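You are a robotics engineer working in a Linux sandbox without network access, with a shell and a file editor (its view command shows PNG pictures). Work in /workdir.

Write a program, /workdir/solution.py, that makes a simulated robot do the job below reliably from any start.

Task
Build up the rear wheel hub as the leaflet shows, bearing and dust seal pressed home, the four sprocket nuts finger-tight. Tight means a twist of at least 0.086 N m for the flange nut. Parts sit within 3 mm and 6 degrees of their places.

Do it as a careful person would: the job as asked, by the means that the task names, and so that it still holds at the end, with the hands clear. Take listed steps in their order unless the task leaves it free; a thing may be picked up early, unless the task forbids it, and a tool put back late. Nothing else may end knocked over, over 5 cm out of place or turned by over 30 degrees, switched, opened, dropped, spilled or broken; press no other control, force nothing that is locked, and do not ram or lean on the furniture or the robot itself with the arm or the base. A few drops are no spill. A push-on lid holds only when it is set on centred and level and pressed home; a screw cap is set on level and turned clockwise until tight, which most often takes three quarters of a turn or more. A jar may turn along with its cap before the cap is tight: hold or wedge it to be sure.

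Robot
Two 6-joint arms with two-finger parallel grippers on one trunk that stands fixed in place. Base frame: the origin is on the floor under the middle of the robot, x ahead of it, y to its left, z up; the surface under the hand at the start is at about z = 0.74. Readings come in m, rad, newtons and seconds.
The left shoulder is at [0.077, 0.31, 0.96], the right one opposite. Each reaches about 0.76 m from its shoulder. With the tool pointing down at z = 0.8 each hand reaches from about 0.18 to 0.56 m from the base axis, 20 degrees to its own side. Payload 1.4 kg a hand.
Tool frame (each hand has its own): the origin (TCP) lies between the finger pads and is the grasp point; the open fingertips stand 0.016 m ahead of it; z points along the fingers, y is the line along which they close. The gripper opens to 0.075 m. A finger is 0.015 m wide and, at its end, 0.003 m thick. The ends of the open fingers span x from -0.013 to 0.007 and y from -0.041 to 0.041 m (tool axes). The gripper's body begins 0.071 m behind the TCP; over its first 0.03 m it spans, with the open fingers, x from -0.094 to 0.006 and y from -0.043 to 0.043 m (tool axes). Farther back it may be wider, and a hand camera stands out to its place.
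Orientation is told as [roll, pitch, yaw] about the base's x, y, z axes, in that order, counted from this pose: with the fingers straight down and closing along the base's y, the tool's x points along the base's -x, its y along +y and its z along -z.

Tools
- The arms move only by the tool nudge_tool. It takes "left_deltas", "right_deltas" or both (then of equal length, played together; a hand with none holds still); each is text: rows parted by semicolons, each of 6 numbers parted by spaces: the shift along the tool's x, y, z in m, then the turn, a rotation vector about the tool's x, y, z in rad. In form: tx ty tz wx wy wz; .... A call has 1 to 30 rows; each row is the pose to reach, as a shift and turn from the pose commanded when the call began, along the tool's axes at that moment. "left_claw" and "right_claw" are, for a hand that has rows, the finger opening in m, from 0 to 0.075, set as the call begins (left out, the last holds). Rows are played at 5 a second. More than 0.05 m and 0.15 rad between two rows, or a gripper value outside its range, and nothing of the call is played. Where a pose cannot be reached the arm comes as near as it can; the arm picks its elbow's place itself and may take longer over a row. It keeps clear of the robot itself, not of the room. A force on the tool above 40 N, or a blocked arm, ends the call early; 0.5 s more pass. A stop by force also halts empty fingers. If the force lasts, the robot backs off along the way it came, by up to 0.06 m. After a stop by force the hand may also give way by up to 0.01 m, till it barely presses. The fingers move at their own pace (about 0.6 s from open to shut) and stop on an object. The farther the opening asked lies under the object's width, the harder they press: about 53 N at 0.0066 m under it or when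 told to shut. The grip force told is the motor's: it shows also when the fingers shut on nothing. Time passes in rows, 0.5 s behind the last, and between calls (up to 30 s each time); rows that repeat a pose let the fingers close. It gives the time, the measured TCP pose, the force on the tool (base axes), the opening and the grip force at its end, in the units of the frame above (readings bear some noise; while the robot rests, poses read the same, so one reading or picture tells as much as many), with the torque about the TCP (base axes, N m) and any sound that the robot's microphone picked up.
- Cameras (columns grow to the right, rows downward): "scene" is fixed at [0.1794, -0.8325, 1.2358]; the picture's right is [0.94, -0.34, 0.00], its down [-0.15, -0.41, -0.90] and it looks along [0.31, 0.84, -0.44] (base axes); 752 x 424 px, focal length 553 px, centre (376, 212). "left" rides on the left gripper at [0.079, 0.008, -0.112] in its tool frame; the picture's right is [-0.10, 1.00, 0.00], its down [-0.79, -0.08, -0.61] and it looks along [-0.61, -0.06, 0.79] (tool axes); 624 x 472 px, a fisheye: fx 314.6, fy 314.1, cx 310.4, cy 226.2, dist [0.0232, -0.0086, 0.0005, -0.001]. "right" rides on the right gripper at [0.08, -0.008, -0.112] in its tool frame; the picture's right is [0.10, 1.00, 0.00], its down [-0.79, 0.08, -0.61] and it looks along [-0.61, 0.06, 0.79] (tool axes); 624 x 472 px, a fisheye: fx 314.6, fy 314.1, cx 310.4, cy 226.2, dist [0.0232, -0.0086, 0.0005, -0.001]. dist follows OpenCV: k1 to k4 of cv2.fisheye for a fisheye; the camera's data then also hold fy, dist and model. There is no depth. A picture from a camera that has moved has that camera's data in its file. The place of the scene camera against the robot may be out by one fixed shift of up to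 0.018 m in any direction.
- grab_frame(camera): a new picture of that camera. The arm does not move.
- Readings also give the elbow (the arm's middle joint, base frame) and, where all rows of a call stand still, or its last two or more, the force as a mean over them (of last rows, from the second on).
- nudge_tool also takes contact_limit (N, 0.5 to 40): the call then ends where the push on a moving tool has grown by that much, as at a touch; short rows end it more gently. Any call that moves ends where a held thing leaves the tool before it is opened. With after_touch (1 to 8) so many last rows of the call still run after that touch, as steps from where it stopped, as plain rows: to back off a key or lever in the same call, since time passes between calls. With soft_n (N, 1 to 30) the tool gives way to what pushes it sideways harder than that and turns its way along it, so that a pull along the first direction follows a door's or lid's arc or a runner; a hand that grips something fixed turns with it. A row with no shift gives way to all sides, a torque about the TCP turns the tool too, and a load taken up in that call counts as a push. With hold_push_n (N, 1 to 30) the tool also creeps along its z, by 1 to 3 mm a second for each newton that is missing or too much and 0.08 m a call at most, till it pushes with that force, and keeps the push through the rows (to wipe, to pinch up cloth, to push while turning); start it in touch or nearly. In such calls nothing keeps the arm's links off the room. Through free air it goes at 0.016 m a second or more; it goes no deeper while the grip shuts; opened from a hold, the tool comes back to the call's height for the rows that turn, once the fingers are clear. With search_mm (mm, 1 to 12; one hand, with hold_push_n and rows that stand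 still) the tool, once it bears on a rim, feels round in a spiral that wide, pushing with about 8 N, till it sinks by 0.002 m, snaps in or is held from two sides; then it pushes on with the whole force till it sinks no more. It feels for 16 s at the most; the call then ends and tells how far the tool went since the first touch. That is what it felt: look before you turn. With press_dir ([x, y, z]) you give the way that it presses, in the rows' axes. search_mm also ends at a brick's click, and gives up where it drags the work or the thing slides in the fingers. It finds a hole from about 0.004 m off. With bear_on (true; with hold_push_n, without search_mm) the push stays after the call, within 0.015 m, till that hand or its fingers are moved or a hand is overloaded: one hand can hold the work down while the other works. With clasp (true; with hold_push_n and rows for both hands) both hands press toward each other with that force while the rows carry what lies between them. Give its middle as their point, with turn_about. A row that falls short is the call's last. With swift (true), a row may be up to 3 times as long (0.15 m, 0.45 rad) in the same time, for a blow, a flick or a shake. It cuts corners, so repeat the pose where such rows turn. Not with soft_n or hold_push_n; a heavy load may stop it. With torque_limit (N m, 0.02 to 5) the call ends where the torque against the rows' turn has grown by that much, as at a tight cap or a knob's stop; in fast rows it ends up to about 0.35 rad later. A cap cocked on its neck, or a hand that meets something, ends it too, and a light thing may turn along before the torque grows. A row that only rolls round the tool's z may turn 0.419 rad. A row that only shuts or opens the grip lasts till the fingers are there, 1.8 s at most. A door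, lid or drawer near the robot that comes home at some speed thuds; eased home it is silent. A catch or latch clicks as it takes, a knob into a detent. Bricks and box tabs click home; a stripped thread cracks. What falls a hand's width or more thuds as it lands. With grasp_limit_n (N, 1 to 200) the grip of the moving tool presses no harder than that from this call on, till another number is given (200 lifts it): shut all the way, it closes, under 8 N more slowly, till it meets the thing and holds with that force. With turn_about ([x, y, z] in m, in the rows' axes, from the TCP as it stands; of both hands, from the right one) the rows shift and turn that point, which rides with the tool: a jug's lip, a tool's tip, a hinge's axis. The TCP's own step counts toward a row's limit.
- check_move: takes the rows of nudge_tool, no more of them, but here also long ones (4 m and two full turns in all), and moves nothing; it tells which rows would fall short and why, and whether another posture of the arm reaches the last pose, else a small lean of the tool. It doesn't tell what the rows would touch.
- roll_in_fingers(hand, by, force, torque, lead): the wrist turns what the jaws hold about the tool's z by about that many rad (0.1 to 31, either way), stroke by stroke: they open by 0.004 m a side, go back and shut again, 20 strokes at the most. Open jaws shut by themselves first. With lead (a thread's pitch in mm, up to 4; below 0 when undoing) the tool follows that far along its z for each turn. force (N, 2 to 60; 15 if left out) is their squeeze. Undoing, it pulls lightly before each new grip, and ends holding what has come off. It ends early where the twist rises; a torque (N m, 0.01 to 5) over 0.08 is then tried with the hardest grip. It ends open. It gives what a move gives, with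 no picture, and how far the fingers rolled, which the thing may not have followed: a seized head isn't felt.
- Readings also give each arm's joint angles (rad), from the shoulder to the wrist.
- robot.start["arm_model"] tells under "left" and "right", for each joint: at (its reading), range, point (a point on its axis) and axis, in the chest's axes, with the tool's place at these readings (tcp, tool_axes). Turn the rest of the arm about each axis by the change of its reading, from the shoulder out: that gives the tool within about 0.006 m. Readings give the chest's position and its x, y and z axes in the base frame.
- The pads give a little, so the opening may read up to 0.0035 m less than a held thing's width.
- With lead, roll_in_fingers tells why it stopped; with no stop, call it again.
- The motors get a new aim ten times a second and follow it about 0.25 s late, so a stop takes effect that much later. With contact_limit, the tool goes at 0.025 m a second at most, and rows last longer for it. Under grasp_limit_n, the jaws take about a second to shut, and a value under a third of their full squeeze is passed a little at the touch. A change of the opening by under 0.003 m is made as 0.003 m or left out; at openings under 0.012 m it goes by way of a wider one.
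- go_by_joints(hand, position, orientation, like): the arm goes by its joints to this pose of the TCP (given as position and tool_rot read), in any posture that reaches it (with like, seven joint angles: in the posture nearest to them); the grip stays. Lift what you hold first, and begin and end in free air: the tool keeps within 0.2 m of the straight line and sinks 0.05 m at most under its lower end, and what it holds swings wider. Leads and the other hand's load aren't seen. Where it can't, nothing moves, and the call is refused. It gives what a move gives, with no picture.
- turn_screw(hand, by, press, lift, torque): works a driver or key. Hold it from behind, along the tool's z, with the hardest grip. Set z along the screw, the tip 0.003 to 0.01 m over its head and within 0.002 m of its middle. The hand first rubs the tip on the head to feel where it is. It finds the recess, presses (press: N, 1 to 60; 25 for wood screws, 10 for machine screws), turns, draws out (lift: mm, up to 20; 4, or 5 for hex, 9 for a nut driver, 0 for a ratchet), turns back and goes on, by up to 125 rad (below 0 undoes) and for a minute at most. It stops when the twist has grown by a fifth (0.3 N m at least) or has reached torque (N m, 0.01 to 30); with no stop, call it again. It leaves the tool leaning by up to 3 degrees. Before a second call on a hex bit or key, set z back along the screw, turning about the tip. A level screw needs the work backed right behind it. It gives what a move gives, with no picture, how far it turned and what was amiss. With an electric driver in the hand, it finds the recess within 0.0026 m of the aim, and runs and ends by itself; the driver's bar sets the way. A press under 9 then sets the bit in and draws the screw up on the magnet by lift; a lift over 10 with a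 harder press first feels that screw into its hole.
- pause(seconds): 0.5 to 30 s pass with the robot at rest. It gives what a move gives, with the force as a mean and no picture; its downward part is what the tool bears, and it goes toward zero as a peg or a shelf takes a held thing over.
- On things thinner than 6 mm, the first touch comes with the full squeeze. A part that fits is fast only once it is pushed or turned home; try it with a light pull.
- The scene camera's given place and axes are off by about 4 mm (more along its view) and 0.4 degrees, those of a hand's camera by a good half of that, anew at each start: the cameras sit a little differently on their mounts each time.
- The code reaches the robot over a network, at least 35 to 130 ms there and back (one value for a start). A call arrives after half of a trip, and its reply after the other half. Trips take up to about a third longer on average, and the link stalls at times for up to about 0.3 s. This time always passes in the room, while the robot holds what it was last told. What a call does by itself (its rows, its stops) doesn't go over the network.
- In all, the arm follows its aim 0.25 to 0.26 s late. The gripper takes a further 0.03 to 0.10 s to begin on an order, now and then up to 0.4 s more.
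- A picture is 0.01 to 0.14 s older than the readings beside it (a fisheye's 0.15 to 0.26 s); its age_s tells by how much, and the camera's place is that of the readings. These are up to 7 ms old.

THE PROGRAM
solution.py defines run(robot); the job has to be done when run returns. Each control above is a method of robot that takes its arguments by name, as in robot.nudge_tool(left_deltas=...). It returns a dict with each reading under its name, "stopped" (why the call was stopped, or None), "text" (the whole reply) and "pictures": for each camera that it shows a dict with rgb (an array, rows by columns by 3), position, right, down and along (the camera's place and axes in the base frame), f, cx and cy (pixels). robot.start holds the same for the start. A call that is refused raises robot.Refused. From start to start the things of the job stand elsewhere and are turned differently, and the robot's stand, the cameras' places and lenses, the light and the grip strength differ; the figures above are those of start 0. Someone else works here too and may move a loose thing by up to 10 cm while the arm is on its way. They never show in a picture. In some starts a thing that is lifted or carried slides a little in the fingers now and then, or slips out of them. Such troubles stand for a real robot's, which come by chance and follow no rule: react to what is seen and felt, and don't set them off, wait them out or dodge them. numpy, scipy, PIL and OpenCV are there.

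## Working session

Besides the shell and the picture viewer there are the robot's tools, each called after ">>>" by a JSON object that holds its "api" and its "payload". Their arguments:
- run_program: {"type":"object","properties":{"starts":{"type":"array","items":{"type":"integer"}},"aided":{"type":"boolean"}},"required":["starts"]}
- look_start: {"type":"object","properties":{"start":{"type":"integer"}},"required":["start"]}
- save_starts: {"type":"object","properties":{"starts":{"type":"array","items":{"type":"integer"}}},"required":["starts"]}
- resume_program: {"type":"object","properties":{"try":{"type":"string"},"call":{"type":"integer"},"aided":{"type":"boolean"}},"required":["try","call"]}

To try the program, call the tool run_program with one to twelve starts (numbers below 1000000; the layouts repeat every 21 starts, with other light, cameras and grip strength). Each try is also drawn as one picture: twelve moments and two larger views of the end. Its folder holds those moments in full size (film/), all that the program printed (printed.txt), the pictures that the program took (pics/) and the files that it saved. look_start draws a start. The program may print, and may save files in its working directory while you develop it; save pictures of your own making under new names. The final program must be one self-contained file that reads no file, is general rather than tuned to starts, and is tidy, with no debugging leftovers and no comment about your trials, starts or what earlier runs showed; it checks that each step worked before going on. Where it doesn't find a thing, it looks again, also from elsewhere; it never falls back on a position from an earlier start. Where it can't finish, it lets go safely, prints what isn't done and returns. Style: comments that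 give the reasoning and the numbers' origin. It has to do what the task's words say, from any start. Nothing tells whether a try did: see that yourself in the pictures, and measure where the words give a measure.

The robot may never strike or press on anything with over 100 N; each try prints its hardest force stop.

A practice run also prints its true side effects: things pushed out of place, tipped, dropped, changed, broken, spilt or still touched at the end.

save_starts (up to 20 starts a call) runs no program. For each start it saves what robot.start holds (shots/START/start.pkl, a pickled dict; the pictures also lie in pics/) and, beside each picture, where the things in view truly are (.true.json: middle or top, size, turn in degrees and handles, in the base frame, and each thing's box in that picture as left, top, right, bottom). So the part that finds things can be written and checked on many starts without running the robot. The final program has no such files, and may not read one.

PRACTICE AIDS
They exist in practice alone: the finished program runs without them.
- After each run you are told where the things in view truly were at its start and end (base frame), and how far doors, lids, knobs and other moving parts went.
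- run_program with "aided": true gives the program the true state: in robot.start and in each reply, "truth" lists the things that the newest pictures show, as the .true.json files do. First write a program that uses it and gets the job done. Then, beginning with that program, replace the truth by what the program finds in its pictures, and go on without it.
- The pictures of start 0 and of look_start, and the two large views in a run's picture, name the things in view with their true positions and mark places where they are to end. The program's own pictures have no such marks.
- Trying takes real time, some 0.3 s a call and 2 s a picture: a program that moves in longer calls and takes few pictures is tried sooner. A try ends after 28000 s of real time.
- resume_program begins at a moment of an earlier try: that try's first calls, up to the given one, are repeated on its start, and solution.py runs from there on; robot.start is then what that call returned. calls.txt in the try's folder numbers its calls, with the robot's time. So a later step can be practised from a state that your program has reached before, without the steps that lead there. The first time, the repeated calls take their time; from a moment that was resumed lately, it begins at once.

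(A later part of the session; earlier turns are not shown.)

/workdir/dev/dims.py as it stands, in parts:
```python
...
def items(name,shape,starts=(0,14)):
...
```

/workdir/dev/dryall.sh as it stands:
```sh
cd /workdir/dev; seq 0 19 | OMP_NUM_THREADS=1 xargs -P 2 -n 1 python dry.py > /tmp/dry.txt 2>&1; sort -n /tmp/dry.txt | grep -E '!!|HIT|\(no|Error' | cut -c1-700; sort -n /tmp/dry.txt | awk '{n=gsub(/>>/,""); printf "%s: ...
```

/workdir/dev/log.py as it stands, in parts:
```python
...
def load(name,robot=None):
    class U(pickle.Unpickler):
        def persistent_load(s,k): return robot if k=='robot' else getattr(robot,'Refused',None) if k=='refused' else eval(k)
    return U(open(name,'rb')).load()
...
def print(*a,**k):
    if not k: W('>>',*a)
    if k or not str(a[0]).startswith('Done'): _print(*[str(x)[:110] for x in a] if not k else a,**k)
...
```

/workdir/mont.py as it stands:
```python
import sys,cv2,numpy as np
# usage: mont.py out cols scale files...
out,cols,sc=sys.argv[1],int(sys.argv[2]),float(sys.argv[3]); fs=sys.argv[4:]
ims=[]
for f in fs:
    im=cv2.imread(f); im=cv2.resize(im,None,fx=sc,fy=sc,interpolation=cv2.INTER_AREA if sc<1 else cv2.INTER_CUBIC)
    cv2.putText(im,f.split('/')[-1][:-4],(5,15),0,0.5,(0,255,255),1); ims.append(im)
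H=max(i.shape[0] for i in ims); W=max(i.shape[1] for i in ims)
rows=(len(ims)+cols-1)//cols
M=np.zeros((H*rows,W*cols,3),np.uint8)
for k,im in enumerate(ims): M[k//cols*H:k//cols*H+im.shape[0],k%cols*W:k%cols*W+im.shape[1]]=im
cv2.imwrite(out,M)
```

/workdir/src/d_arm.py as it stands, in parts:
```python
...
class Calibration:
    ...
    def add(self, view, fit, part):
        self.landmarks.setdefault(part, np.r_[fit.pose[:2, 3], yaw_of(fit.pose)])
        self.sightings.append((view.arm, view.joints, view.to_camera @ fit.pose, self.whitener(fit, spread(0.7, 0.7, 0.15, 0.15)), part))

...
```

```bash
cd /workdir; for f in runs/03[358]_start*/log.txt; do awk -v f=${f:5:11} '/Done: carrier/{g=1} /Done: sprocket/{g=0} (g&&/fetch|ferry|grip|Setback|held/) || /ferry sprocket/{print f, $0}' $f | cut -c1-125; done | grep -vE "no way|^033" | head -70; bash dev/dryall.sh >/dev/null; sort -n /tmp/dry.txt | grep -oE '^[0-9]+ |site\[[^]]*\]|(>>)?spr\.[lr]\([^)]*\)' | tr '\n' ' '
```

```text
035_start15 #586 t869 fetch sprocket right lean 0.00 cost 0.30 [551.6 -227.7] -> [376.4 -21.3]
035_start15 #603 t889 grip w47.9 m 0.81 off [-0.6 -0.3 -1.5 0.2 0.2 0.6]
035_start6/ #490 t760 fetch sprocket right lean 0.56 cost 0.91 [671.3 -326.8] -> [443.6 -129.7]
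035_start6/ #503 t778 grip w46.0 m 0.88 off [-0.2 -0.2 -0.2 -0.5 0.0 1.8]
035_start7/ #383 t600 fetch sprocket right lean 0.00 cost 0.34 [592.5 -229.0] -> [377.2 -33.9]
035_start7/ #400 t622 grip w48.5 m 0.86 off [-0.1 -0.7 1.7 0.2 -0.2 -0.2]
035_start8/ #470 t694 fetch sprocket right lean 0.00 cost 0.42 [610.8 -180.9] -> [381.0 -37.9]
035_start8/ #487 t716 grip w47.1 m 0.86 off [-0.6 1.0 0.2 0.6 0.8 1.4]
035_start8/ #491 t724   held m 0.83 slid [-1.3 0.4 -1.1 2.0 3.6 -0.8]
035_start9/ #427 t649 fetch sprocket right lean 0.00 cost 0.37 [582.9 -159.3] -> [386.2 -52.4]
035_start9/ #442 t668 grip w47.0 m 0.79 off [-0.7 -0.3 0.3 0.2 0.1 0.6]
035_start9/ #446 t675   held m 0.76 slid [-0.9 -0.2 -0.8 -1.1 1.9 0.6]
038_start0/ #436 t646 fetch sprocket right lean 0.00 cost 0.27 [576.7 -280.8] -> [370.8 -24.8]
038_start0/ #451 t664 grip w47.2 m 0.82 off [-0.7 -0.5 -1.5 0.3 -0.2 0.8]
038_start1/ #399 t591 fetch sprocket right lean 0.00 cost 0.26 [560.1 -224.7] -> [365.4 -31.0]
038_start1/ #412 t606 grip w47.0 m 0.84 off [-0.6 0.3 -1.0 0.2 0.1 0.1]
038_start10 #424 t690 fetch sprocket right lean 0.00 cost 0.31 [605.5 -266.2] -> [378.2 -34.3]
038_start10 #443 t714 grip w46.7 m 0.86 off [-0.5 -0.7 -1.4 -0.1 0.3 -0.7]
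038_start13 #777 t1158 ferry sprocket right lean 0.70 cost 2.03 [701.7 -189.0] -> [480.0 -520.0]
038_start13 #787 t1172 grip w47.3 m 0.90 off [-0.5 0.6 -0.9 -0.0 0.1 -0.0]
038_start13 #788 t1174   said: stopped in row 7 (right hand): the held thing left the tool; the commanded pose is now the mea
038_start13 #788 t1174 >> Setback: the sprocket slipped out of the fingers
038_start13 #792 t1179 ferry sprocket right lean 0.70 cost 2.06 [703.7 -178.8] -> [480.0 -520.0]
038_start13 #805 t1196 grip w47.5 m 0.91 off [-0.1 -0.3 -0.2 0.4 -0.0 -0.6]
038_start13 #806 t1199   said: stopped in row 8 (right hand): the held thing left the tool; the commanded pose is now the mea
038_start13 #806 t1199 >> Setback: the sprocket slipped out of the fingers
038_start13 #810 t1204 ferry sprocket right lean 0.70 cost 2.06 [706.3 -185.8] -> [480.0 -520.0]
038_start13 #821 t1218 grip w47.8 m 0.91 off [-0.4 -0.4 0.9 -0.2 0.2 -0.3]
038_start13 #822 t1221   said: stopped in row 8 (right hand): the held thing left the tool; the commanded pose is now the mea
038_start13 #822 t1221 >> Setback: the sprocket slipped out of the fingers
038_start13 #826 t1226 ferry sprocket right lean 0.70 cost 2.07 [710.2 -190.3] -> [480.0 -520.0]
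038_start13 #837 t1241 grip w45.8 m 0.89 off [-1.8 0.8 -0.0 0.1 -0.1 2.4]
038_start13 #839 t1248   said: stopped in row 21 (right hand): the held thing left the tool; the commanded pose is now the me
038_start13 #839 t1248 >> Setback: the sprocket slipped out of the fingers
038_start13 #843 t1253 fetch sprocket right lean 0.00 cost 0.25 [483.9 -505.8] -> [458.5 -212.7]
038_start13 #857 t1274 grip w48.0 m 0.89 off [0.3 -0.2 -0.2 0.3 0.2 0.7]
038_start14 #501 t777 fetch sprocket right lean 0.00 cost 0.28 [596.8 -285.0] -> [378.1 -19.1]
038_start14 #514 t793 grip w47.8 m 0.79 off [0.9 1.2 -0.2 0.8 0.1 0.9]
038_start14 #518 t802   held m 0.44 slid [0.1 -0.1 0.1 0.5 0.7 -0.1]
038_start14 #520 t804   held m 0.44 slid [0.0 0.1 0.1 0.2 0.2 -0.1]
038_start14 #522 t806   held m 0.46 slid [-0.1 -0.1 -0.0 0.3 0.5 0.2]
038_start14 #524 t808   held m 0.44 slid [0.1 -0.1 0.1 -0.1 -0.0 -0.4]
038_start14 #526 t811   held m 0.44 slid [-0.1 -0.0 -0.0 -0.0 0.0 -0.0]
038_start14 #528 t813   held m 0.47 slid [-0.1 -0.0 0.0 0.0 -0.2 0.1]
038_start14 #531 t816   held m 0.67 slid [-1.2 -0.4 -1.2 -2.8 3.8 -0.2]
038_start2/ #474 t745 fetch sprocket right lean 0.00 cost 0.65 [648.8 -301.2] -> [411.8 -87.8]
038_start2/ #481 t756 >> Setback: the sprocket has to be taken another way
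038_start2/ #482 t757 fetch sprocket right lean 0.42 cost 0.70 [652.3 -300.6] -> [410.6 -86.1]
038_start2/ #497 t776 grip w46.8 m 0.88 off [-1.1 1.0 -0.9 0.3 0.1 0.2]
038_start2/ #498 t779   said: stopped in row 6 (right hand): the held thing left the tool; the commanded pose is now the meas
038_start2/ #498 t779 >> Setback: the sprocket slipped out of the fingers
038_start2/ #504 t786 fetch sprocket right lean 0.42 cost 0.70 [653.9 -293.5] -> [411.8 -86.5]
038_start2/ #518 t804 grip w47.1 m 0.85 off [-0.7 0.4 -0.0 0.1 0.1 -0.2]
038_start2/ #519 t806   said: stopped in row 6 (right hand): the held thing left the tool; the commanded pose is now the meas
038_start2/ #519 t806 >> Setback: the sprocket slipped out of the fingers
038_start2/ #525 t813 fetch sprocket right lean 0.49 cost 0.78 [658.8 -287.5] -> [411.7 -86.7]
038_start2/ #537 t829 grip w46.1 m 0.88 off [0.0 -0.3 -0.2 -0.3 -0.0 1.1]
038_start2/ #541 t838   held m 0.90 slid [-0.5 -0.5 -1.2 -2.0 0.6 0.5]
038_start3/ #608 t961 fetch sprocket right lean 0.49 cost 0.81 [670.4 -239.3] -> [457.6 -171.3]
038_start3/ #621 t978 grip w47.8 m 0.86 off [0.4 -0.1 0.6 0.1 -0.0 0.3]
038_start3/ #625 t986   held m 0.80 slid [-0.8 -0.3 -1.7 1.3 0.9 -0.2]
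038_start3/ #627 t989   held m 0.72 slid [-1.7 -1.0 -4.0 3.6 1.0 -1.1]
038_start3/ #628 t991   said: stopped in row 3 (right hand): the held thing left the tool; the commanded pose is now the meas
038_start3/ #628 t991 >> Setback: the sprocket slipped out of the fingers
038_start3/ #706 t1145 >> Setback: no sprocket is to be found
038_start3/ #768 t1273 >> Setback: no sprocket is to be found
038_start3/ #830 t1400 >> Setback: no sprocket is to be found
038_start3/ #892 t1525 >> Setback: no sprocket is to be found
038_start3/ #954 t1653 >> Setback: no sprocket is to be found
038_start3/ #1014 t1776 >> Setback: no sprocket is to be found
0  site[ .37 -.02] spr.r(.0,.3) 1  site[ .38 -.03] spr.r(.0,.3) 2  site[ .41 -.07] spr.r(.5,.8) 3  site[ .46 -.18] spr.r(.5,.8) 4  site[ .43 -.11] spr.r(.4,.8) 5  site[ .42 -.09] spr.r(.6,.9) 6  site[ .44 -.14] spr.r(.4,.8) 7  site[ .38 -.03] spr.r(.0,.3) 8  site[ .38 -.03] spr.r(.0,.3) 9  site[ .37 -.03] spr.r(.0,.3) 10  site[ .41 -.09] spr.r(.0,.3) 11  site[ .38 -.06] spr.r(.0,.3) 12  site[ .41 -.07] spr.r(.0,.3) 13  site[ .46 -.2 ] >>spr.r(.8,1.9) spr.r(.0,.2) 14  site[ .41 -.08] spr.r(.0,.3) 15  site[ .38 -.04] spr.r(.0,.3) 16  site[ .41 -.07] spr.r(.0,.3) 17  site[ .39 -.05] spr.r(.0,.3) 18  site[ .41 -.08] spr.r(.0,.3) 19  site[ .38 -.03] spr.r(.0,.3) 
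```

```bash
cd /workdir; ls runs/038_start13/pics | wc -l; ls runs/038_start13/d | awk '$0>"0776" && $0<"0860"' | tr '\n' ' '; ls runs/038_start13/pics | awk '$0>"0776" && $0<"0850"' | head -30 | tr '\n' ' '; ls runs/038_start13/pics | head -5;  python - <<'E'
import json,glob
for i in (2,3,13):
    seen=set()
    for f in glob.glob(f'/workdir/shots/{i}/pics/*.true.json'):
        for t in json.load(open(f))['things']:
            if t['name'] not in seen: seen.add(t['name']); 
            else: continue
            if 'rack' in t['name'] or 'chain' in t['name'] or 'rail' in t['name']: print(i,{k:v for k,v in t.items() if k!='box'})
    if i==2: print(seen)
E
```

```text
806
0776_height.jpg 0781_sight.jpg 0783_sight.jpg 0785_sight.jpg 0787_grip.jpg 0795_sight.jpg 0797_sight.jpg 0799_sight.jpg 0801_sight.jpg 0803_sight.jpg 0805_grip.jpg 0813_sight.jpg 0815_sight.jpg 0817_sight.jpg 0819_sight.jpg 0821_grip.jpg 0829_sight.jpg 0831_sight.jpg 0833_sight.jpg 0835_sight.jpg 0837_grip.jpg 0843_sight.jpg 0849_sight.jpg 0851_sight.jpg 0853_sight.jpg 0855_sight.jpg 0857_grip.jpg 078_right.json 078_right.png 080_right.json 080_right.png 082_right.json 082_right.png 084_right.json 084_right.png 000_left.json
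000_left.png
000_right.json
000_right.png
000_scene.json
2 {'name': 'chain sprocket', 'centre': [0.654, -0.28, 0.752], 'size': [0.148, 0.148, 0.006], 'yaw': -77.0, 'tilt': 0, 'foot_top_z': [0.749, 0.755]}
{'sprocket carrier', 'flange nut', 'chain sprocket', 'rubber damper', 'silver axle collar', 'rear wheel hub', 'wheel bearing', 'green dust seal', 'black distance tube'}
3 {'name': 'chain sprocket', 'centre': [0.663, -0.239, 0.75], 'size': [0.148, 0.148, 0.006], 'yaw': -74.0, 'tilt': 5, 'foot_top_z': [0.739, 0.76]}
13 {'name': 'chain sprocket', 'centre': [0.703, -0.175, 0.752], 'size': [0.148, 0.148, 0.006], 'yaw': -70.0, 'tilt': 0, 'foot_top_z': [0.749, 0.755]}
```

```bash
cd /workdir; python mont.py v/m.png 2 1.0 runs/038_start13/pics/781_right.png runs/038_start13/pics/787_right.png runs/038_start13/pics/829_right.png runs/038_start13/pics/843_right.png 2>&1 | tail -1; ls runs/038_start13/pics/ | grep png | sed -n '330,360p' | tr '\n' ' '
```

```text
756_right.png 758_right.png 762_right.png 764_right.png 767_right.png 772_right.png 781_right.png 786_right.png 794_right.png 800_right.png 803_right.png 805_right.png 807_right.png 809_right.png 811_right.png 815_right.png 817_right.png 819_right.png 821_right.png 825_right.png 830_right.png 835_right.png 837_right.png 839_right.png 841_right.png 846_right.png 849_right.png 851_right.png 853_right.png 855_right.png 857_right.png 
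```

View /workdir/v/m.png

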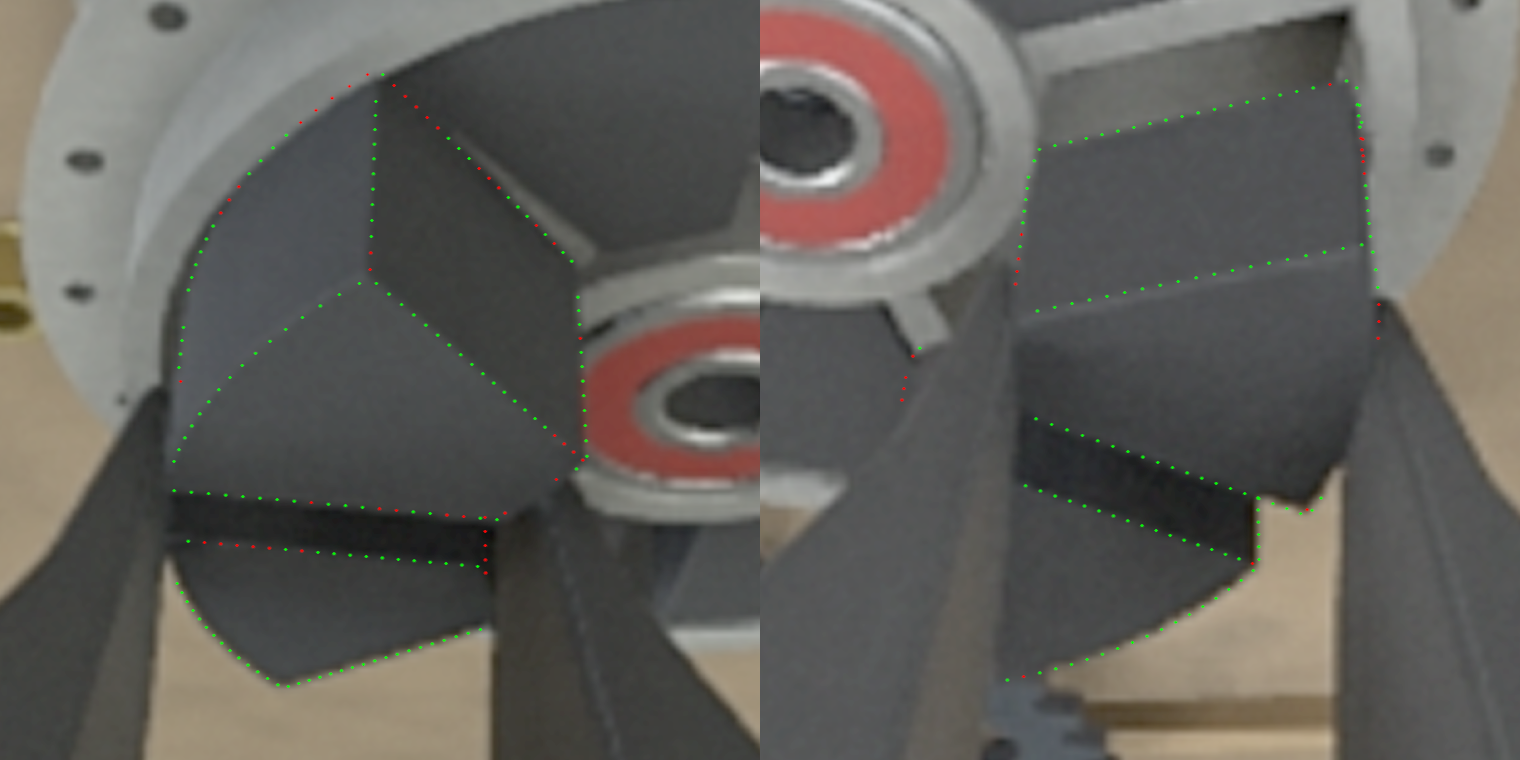

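```bash
cd /workdir; P=runs/038_start13/pics; python mont.py v/rack.png 3 0.8 $P/781_right.png $P/786_right.png $P/794_right.png $P/841_right.png $P/846_right.png $P/857_right.png; ls runs/038_start13/film | head -20
```

```text
00_0s.png
01_58s.png
02_143s.png
03_228s.png
04_356s.png
05_550s.png
06_884s.png
07_1090s.png
08_1342s.png
09_1658s.png
10_2048s.png
11_2487s.png
```

View /workdir/v/rack.png

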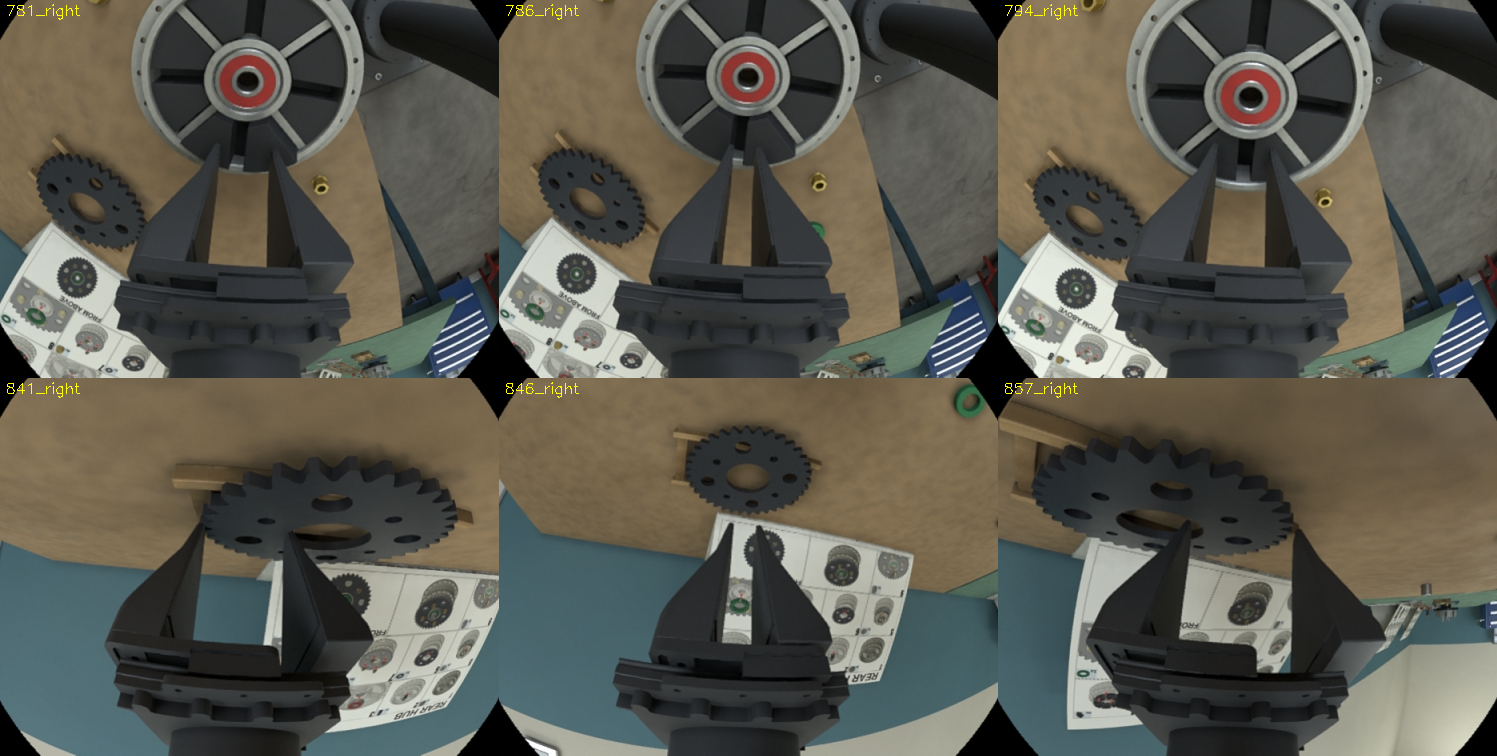

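```bash
cd /workdir; grep -nE "nut|Setback" runs/038_start3/log.txt | grep -vE "patch" | head -24 | cut -c1-190; echo; awk '/fetch tube/{f=1} f' runs/038_start4/log.txt | grep -vE 'find|patch|miss|sight' | head -24 | cut -c1-140; echo; grep -h "Setback" runs/038_start*/log.txt | cut -d' ' -f4- | sort | uniq -c | sort -rn
```

```text
27:#81 t179 >> Setback: the hub isn't where it was
98:#231 t407 >> Setback: the bearing doesn't go in
236:#628 t991 >> Setback: the sprocket slipped out of the fingers
240:#638 t1006 sight nut m 0.32 moved [0.0 0.0 0.0 0.0 -0.0 0.0] z 0.0
241:#638 t1006 find sprocket [ 0.59  -0.198] ['sprocket', 'nut']
242:#640 t1011 find sprocket [ 0.54  -0.245] ['sprocket', 'nut']
243:#642 t1014 find sprocket [ 0.4  -0.28] ['sprocket', 'nut']
244:#644 t1017 identify nut [535.0 -250.0] -> 1 [-1. 21. -5.] [0.39, 0.54, 0.36] TRUE ('[-7.0 2.0 0.0]', 0, 'h12')
246:#644 t1017 find nut [ 0.534 -0.246] ['sprocket']
269:#702 t1136 sight nut m 0.50 moved [-4.2 -3.0 -0.2 0.0 0.0 22.6] z -0.2
272:#706 t1145 sight nut m 0.43 moved [-6.1 -10.8 -0.2 0.0 0.0 -3.7] z -0.2
274:#706 t1145 >> Setback: no sprocket is to be found
297:#764 t1264 sight nut m 0.57 moved [6.9 12.3 0.4 0.0 0.0 26.6] z 0.4
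300:#768 t1273 sight nut m 0.39 moved [0.0 0.0 0.4 0.0 0.0 0.0] z 0.4
302:#768 t1273 >> Setback: no sprocket is to be found
327:#830 t1400 sight nut m 0.51 moved [-5.9 -8.5 0.0 0.0 0.0 -11.2] z 0.0
329:#830 t1400 >> Setback: no sprocket is to be found
352:#888 t1517 sight nut m 0.54 moved [7.0 10.4 0.5 0.0 0.0 19.8] z 0.5
355:#892 t1525 sight nut m 0.45 moved [-6.9 -10.0 -0.1 0.0 0.0 -15.9] z -0.1
357:#892 t1525 >> Setback: no sprocket is to be found
380:#950 t1644 sight nut m 0.56 moved [7.1 10.1 0.5 0.0 0.0 19.9] z 0.5
383:#954 t1653 sight nut m 0.40 moved [0.0 0.0 0.5 0.0 0.0 0.0] z 0.5
385:#954 t1653 >> Setback: no sprocket is to be found
408:#1012 t1772 sight nut m 0.57 moved [-0.6 -0.1 -0.1 0.0 0.0 22.1] z -0.1

#93 t197 fetch tube right lean 0.00 cost 0.01 [480.8 -419.9] -> [438.1 -155.3]
#105 t212 grip w17.7 m 0.69 off [0.5 0.1 0.6 0.1 -0.7 3.1]
#109 t220 gauge [0.4 1.0 75.2 0.4 0.1 -0.1] m 0.60 0.78 w17.7 TRUE-est [-1.5 0.0 0.8] h35
#111 t222   held m 0.48 slid [-0.0 -0.1 0.0 0.0 -0.1 -0.0]
#111 t222 gauge [-1.2 5.2 57.3 0.4 0.1 -0.2] m 0.48 0.77 w17.7 TRUE-est [-1.2 0.1 0.6] h35
#114 t225 gauge [-1.7 4.9 49.0 0.0 0.0 -0.2] m 0.59 0.74 w17.7 TRUE-est [-0.6 0.4 1.0] h35
#114 t225 touch -0.6784
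#116 t228 gauge [0.1 -0.3 53.6 -0.0 0.1 0.2] m 0.57 0.73 w17.7 TRUE-est [-1.1 0.3 0.4] h35
#119 t231 gauge [0.7 -0.1 37.6 0.0 -0.0 0.2] m 0.59 0.72 w17.7 TRUE-est [-0.7 0.1 0.4] h35
#124 t236 height tube 3.4 tilt 2.0 m 0.66 TRUE-est [0.2 0.0 -3.4] h34
#129 t243 press 3 False [1.1 0.8 -1.6 -0.2 -0.2 0.0]
#130 t244 press 6 False [1.2 0.5 -1.8 -0.2 -0.2 0.0]
#132 t245 tips -1.299
#137 t250 height tube 3.2 tilt 1.7 m 0.60 TRUE-est [0.2 0.1 -3.2] h34
#142 t258 press 3 False [0.8 -0.2 -1.4 -0.1 -0.0 -0.0]
#143 t259 press 6 False [0.6 -0.4 -1.9 -0.1 -0.0 -0.0]
#145 t260 tips -1.245
#150 t265 height tube 3.1 tilt 1.8 m 0.65 TRUE-est [0.2 0.1 -3.1] h34
#155 t272 press 3 False [0.0 -0.1 -1.0 -0.1 -0.1 0.0]
#156 t274 press 6 False [0.1 0.2 -1.4 -0.2 0.0 0.1]
#158 t275 tips -1.124
#163 t280 height tube 3.3 tilt 1.8 m 0.64 TRUE-est [0.2 0.1 -3.3] h34
#163 t280 >> Setback: the tube doesn't sit right, and has to come out again
#164 t281 fetch tube right lean 0.00 cost 0.01 [438.8 -155.5] -> [438.9 -155.5]

      9 Setback: the seal doesn't go in
      7 Setback: the sprocket slipped out of the fingers
      6 Setback: no sprocket is to be found
      5 Setback: the fingers don't get round the tube
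      2 Setback: the tube isn't where it was
      2 Setback: the damper doesn't go in
      1 Setback: the tube doesn't sit right, and has to come out again
      1 Setback: the sprocket has to be taken another way
      1 Setback: the nut isn't where it was
      1 Setback: the hub isn't where it was
      1 Setback: the carrier slipped out of the fingers
      1 Setback: the bearing doesn't go in
      1 Setback: stopped in row 7 (right hand): the force on the tool passed its limit at 40 N (the readings are from after the stop); the commanded pose is now the measured one
```

```bash
cd /workdir; awk '/Done: distance/{f=1} /Done: bearing/{f=0} f' runs/038_start3/log.txt | grep -vE 'find|patch|miss|sight' | head -44 | cut -c1-120; grep -E "sight.* m 0\.[0-3]" runs/038_start*/log.txt | cut -c6-130 | head -30
```

```text
#162 t322 >> Done: distance tube
#162 t322 CHECKPOINT 3
#163 t323 fetch bearing right lean 0.35 cost 0.66 [482.4 79.9] -> [458.5 -172.0]
#176 t340 grip w35.4 m 0.66 off [0.1 0.2 3.2 0.2 0.3 0.3]
#180 t347 gauge [-2.5 -3.2 70.2 -0.8 0.6 -0.3] m 0.66 0.76 w35.4 TRUE-est [-0.5 0.1 0.8] h12
#182 t350 gauge [-2.3 5.1 68.9 0.3 -0.1 -0.1] m 0.66 0.75 w35.4 TRUE-est [-0.2 0.2 0.1] h13
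#185 t353 gauge [-1.8 5.6 61.5 0.3 -0.0 -0.0] m 0.66 0.75 w35.4 TRUE-est [-1.0 0.0 0.5] h13
#185 t353 touch -0.02872
#187 t355 gauge [0.6 0.7 65.9 0.1 0.1 0.1] m 0.67 0.76 w35.4 TRUE-est [-0.7 0.3 0.1] h13
#189 t358 gauge [0.1 0.1 67.4 -0.0 0.1 -0.0] m 0.68 0.76 w35.4 TRUE-est [-1.0 -0.3 0.6] h13
#192 t361 gauge [0.5 2.0 60.9 0.1 -0.2 0.1] m 0.60 0.76 w35.4 TRUE-est [-1.1 0.1 0.1] h13
#194 t364 gauge [0.8 0.7 67.2 0.3 -0.1 -0.1] m 0.65 0.77 w35.4 TRUE-est [-0.2 -0.5 -0.2] h14
#196 t366 gauge [-2.5 -0.8 65.8 -0.1 0.5 0.2] m 0.67 0.77 w35.4 TRUE-est [-0.7 -0.1 0.2] h13
#198 t368 gauge [-0.2 -0.2 65.9 -0.0 0.5 -0.0] m 0.67 0.76 w35.4 TRUE-est [-0.9 0.0 0.1] h13
#201 t372 gauge [0.7 1.0 60.7 0.1 0.3 0.0] m 0.59 0.75 w35.4 TRUE-est [-0.3 0.3 0.3] h13
#203 t374 gauge [0.7 0.1 67.5 -0.1 -0.3 -0.0] m 0.65 0.76 w35.4 TRUE-est [-0.8 0.2 -0.5] h14
#205 t377 gauge [-2.0 -0.8 65.6 -0.4 0.3 0.0] m 0.68 0.76 w35.4 TRUE-est [-0.9 0.3 0.4] h13
#207 t379 gauge [-1.0 -0.1 66.7 -0.2 0.1 0.2] m 0.65 0.78 w35.4 TRUE-est [-0.1 -0.1 0.3] h13
#209 t382 gauge [0.1 -0.2 65.6 0.0 -0.1 -0.2] m 0.65 0.77 w35.4 TRUE-est [0.2 0.3 0.4] h13
#212 t385 gauge [2.0 1.9 60.7 0.2 -0.7 -0.1] m 0.62 0.77 w35.4 TRUE-est [-0.6 0.0 -0.7] h14
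#214 t388 gauge [-0.0 -0.3 66.4 0.3 0.1 0.1] m 0.65 0.77 w35.4 TRUE-est [-0.5 -0.0 -0.4] h14
#217 t391 gauge [1.5 1.4 61.8 0.4 -0.2 0.1] m 0.65 0.75 w35.4 TRUE-est [-0.6 -0.2 0.2] h13
#219 t393 gauge [-2.1 -1.0 66.0 -0.3 0.5 0.1] m 0.68 0.77 w35.4 TRUE-est [-1.0 0.1 0.0] h13
#221 t396 gauge [-0.3 -0.2 67.4 0.0 -0.0 0.0] m 0.69 0.77 w35.4 TRUE-est [-0.9 -0.1 0.6] h13
#224 t399 gauge [2.8 2.5 61.0 0.5 -0.4 0.1] m 0.69 0.76 w35.4 TRUE-est [-0.8 0.2 0.0] h13
#226 t402 gauge [1.0 -0.1 66.0 0.1 -0.1 -0.3] m 0.68 0.77 w35.4 TRUE-est [-0.6 -0.1 -0.0] h13
#228 t404 gauge [-0.0 0.0 66.7 -0.1 -0.1 -0.1] m 0.70 0.77 w35.4 TRUE-est [-0.6 -0.5 0.3] h13
#231 t407 gauge [1.6 1.2 61.8 0.2 -0.3 -0.1] m 0.64 0.76 w35.4 TRUE-est [-0.7 -0.1 0.2] h13
#231 t407 >> Setback: the bearing doesn't go in
#245 t426 fetch bearing right lean 0.00 cost 0.07 [460.2 -340.7] -> [458.3 -171.0]
#256 t442 grip w35.9 m 0.71 off [-1.5 0.3 -0.4 0.1 -0.1 -0.1]
#260 t448 gauge [0.9 -1.2 74.4 -0.1 -0.4 0.0] m 0.66 0.75 w35.9 TRUE-est [-0.2 0.5 0.6] h13
#262 t450 gauge [1.4 5.6 69.1 -0.0 -0.5 -0.1] m 0.71 0.74 w35.9 TRUE-est [-0.5 0.2 0.9] h12
#265 t453 gauge [1.4 5.7 61.1 -0.1 -0.5 -0.0] m 0.71 0.75 w35.9 TRUE-est [-0.4 0.2 0.9] h12
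#265 t453 touch -0.4161
#267 t456 gauge [0.5 0.4 65.7 -0.1 -0.3 -0.0] m 0.75 0.76 w35.9 TRUE-est [-0.1 0.3 0.3] h13
#269 t458 gauge [-0.9 0.0 65.9 0.1 0.1 -0.2] m 0.78 0.76 w35.9 TRUE-est [-0.1 0.2 0.1] h13
#271 t461 gauge [-0.0 0.5 67.3 0.1 -0.0 0.0] m 0.75 0.77 w35.9 TRUE-est [0.3 0.5 -0.3] h13
#274 t464 gauge [0.5 0.2 57.4 0.0 0.2 -0.0] m 0.77 0.75 w35.9 TRUE-est [-0.0 0.6 0.6] h13
#279 t470 height bearing 0.2 tilt 0.2 m 0.81 TRUE-est [0.1 -0.2 0.8] h12
#284 t477 press 4 False [-0.7 -0.5 1.7 -0.2 -0.1 -0.0]
#285 t478 press 10 False [-0.3 -0.4 0.4 -0.2 0.0 -0.1]
#286 t480 press 16 False [-0.6 -0.7 -0.1 -0.2 0.0 -0.1]
#287 t481 press 22 False [-0.8 -0.9 -1.2 -0.2 0.3 -0.1]
038_start14/log.txt:#80 t175 sight tube m 0.34 moved [0.0 0.0 -0.0 0.0 -0.1 0.0] z -0.0
038_start2/log.txt:#756 t1411 sight nut m 0.32 moved [0.0 0.0 0.2 0.0 0.0 0.0] z 0.2
038_start3/log.txt:#81 t179 sight hub m 0.26 moved [0.0 0.0 0.0 0.0 0.0 0.0] z 0.0
038_start3/log.txt:#638 t1006 sight nut m 0.32 moved [0.0 0.0 0.0 0.0 -0.0 0.0] z 0.0
038_start3/log.txt:#768 t1273 sight nut m 0.39 moved [0.0 0.0 0.4 0.0 0.0 0.0] z 0.4
038_start4/log.txt:#173 t290 sight tube m 0.39 moved [0.0 0.0 0.9 0.0 0.0 -0.0] z 20.4
038_start4/log.txt:#209 t328 sight tube m 0.38 moved [0.0 0.0 1.0 0.0 0.0 -0.0] z 20.5
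038_start4/log.txt:#227 t346 sight tube m 0.38 moved [0.0 0.0 1.0 0.0 0.0 0.0] z 20.5
038_start4/log.txt:#245 t365 sight tube m 0.38 moved [0.0 0.0 0.8 0.0 0.0 -0.0] z 20.3
```

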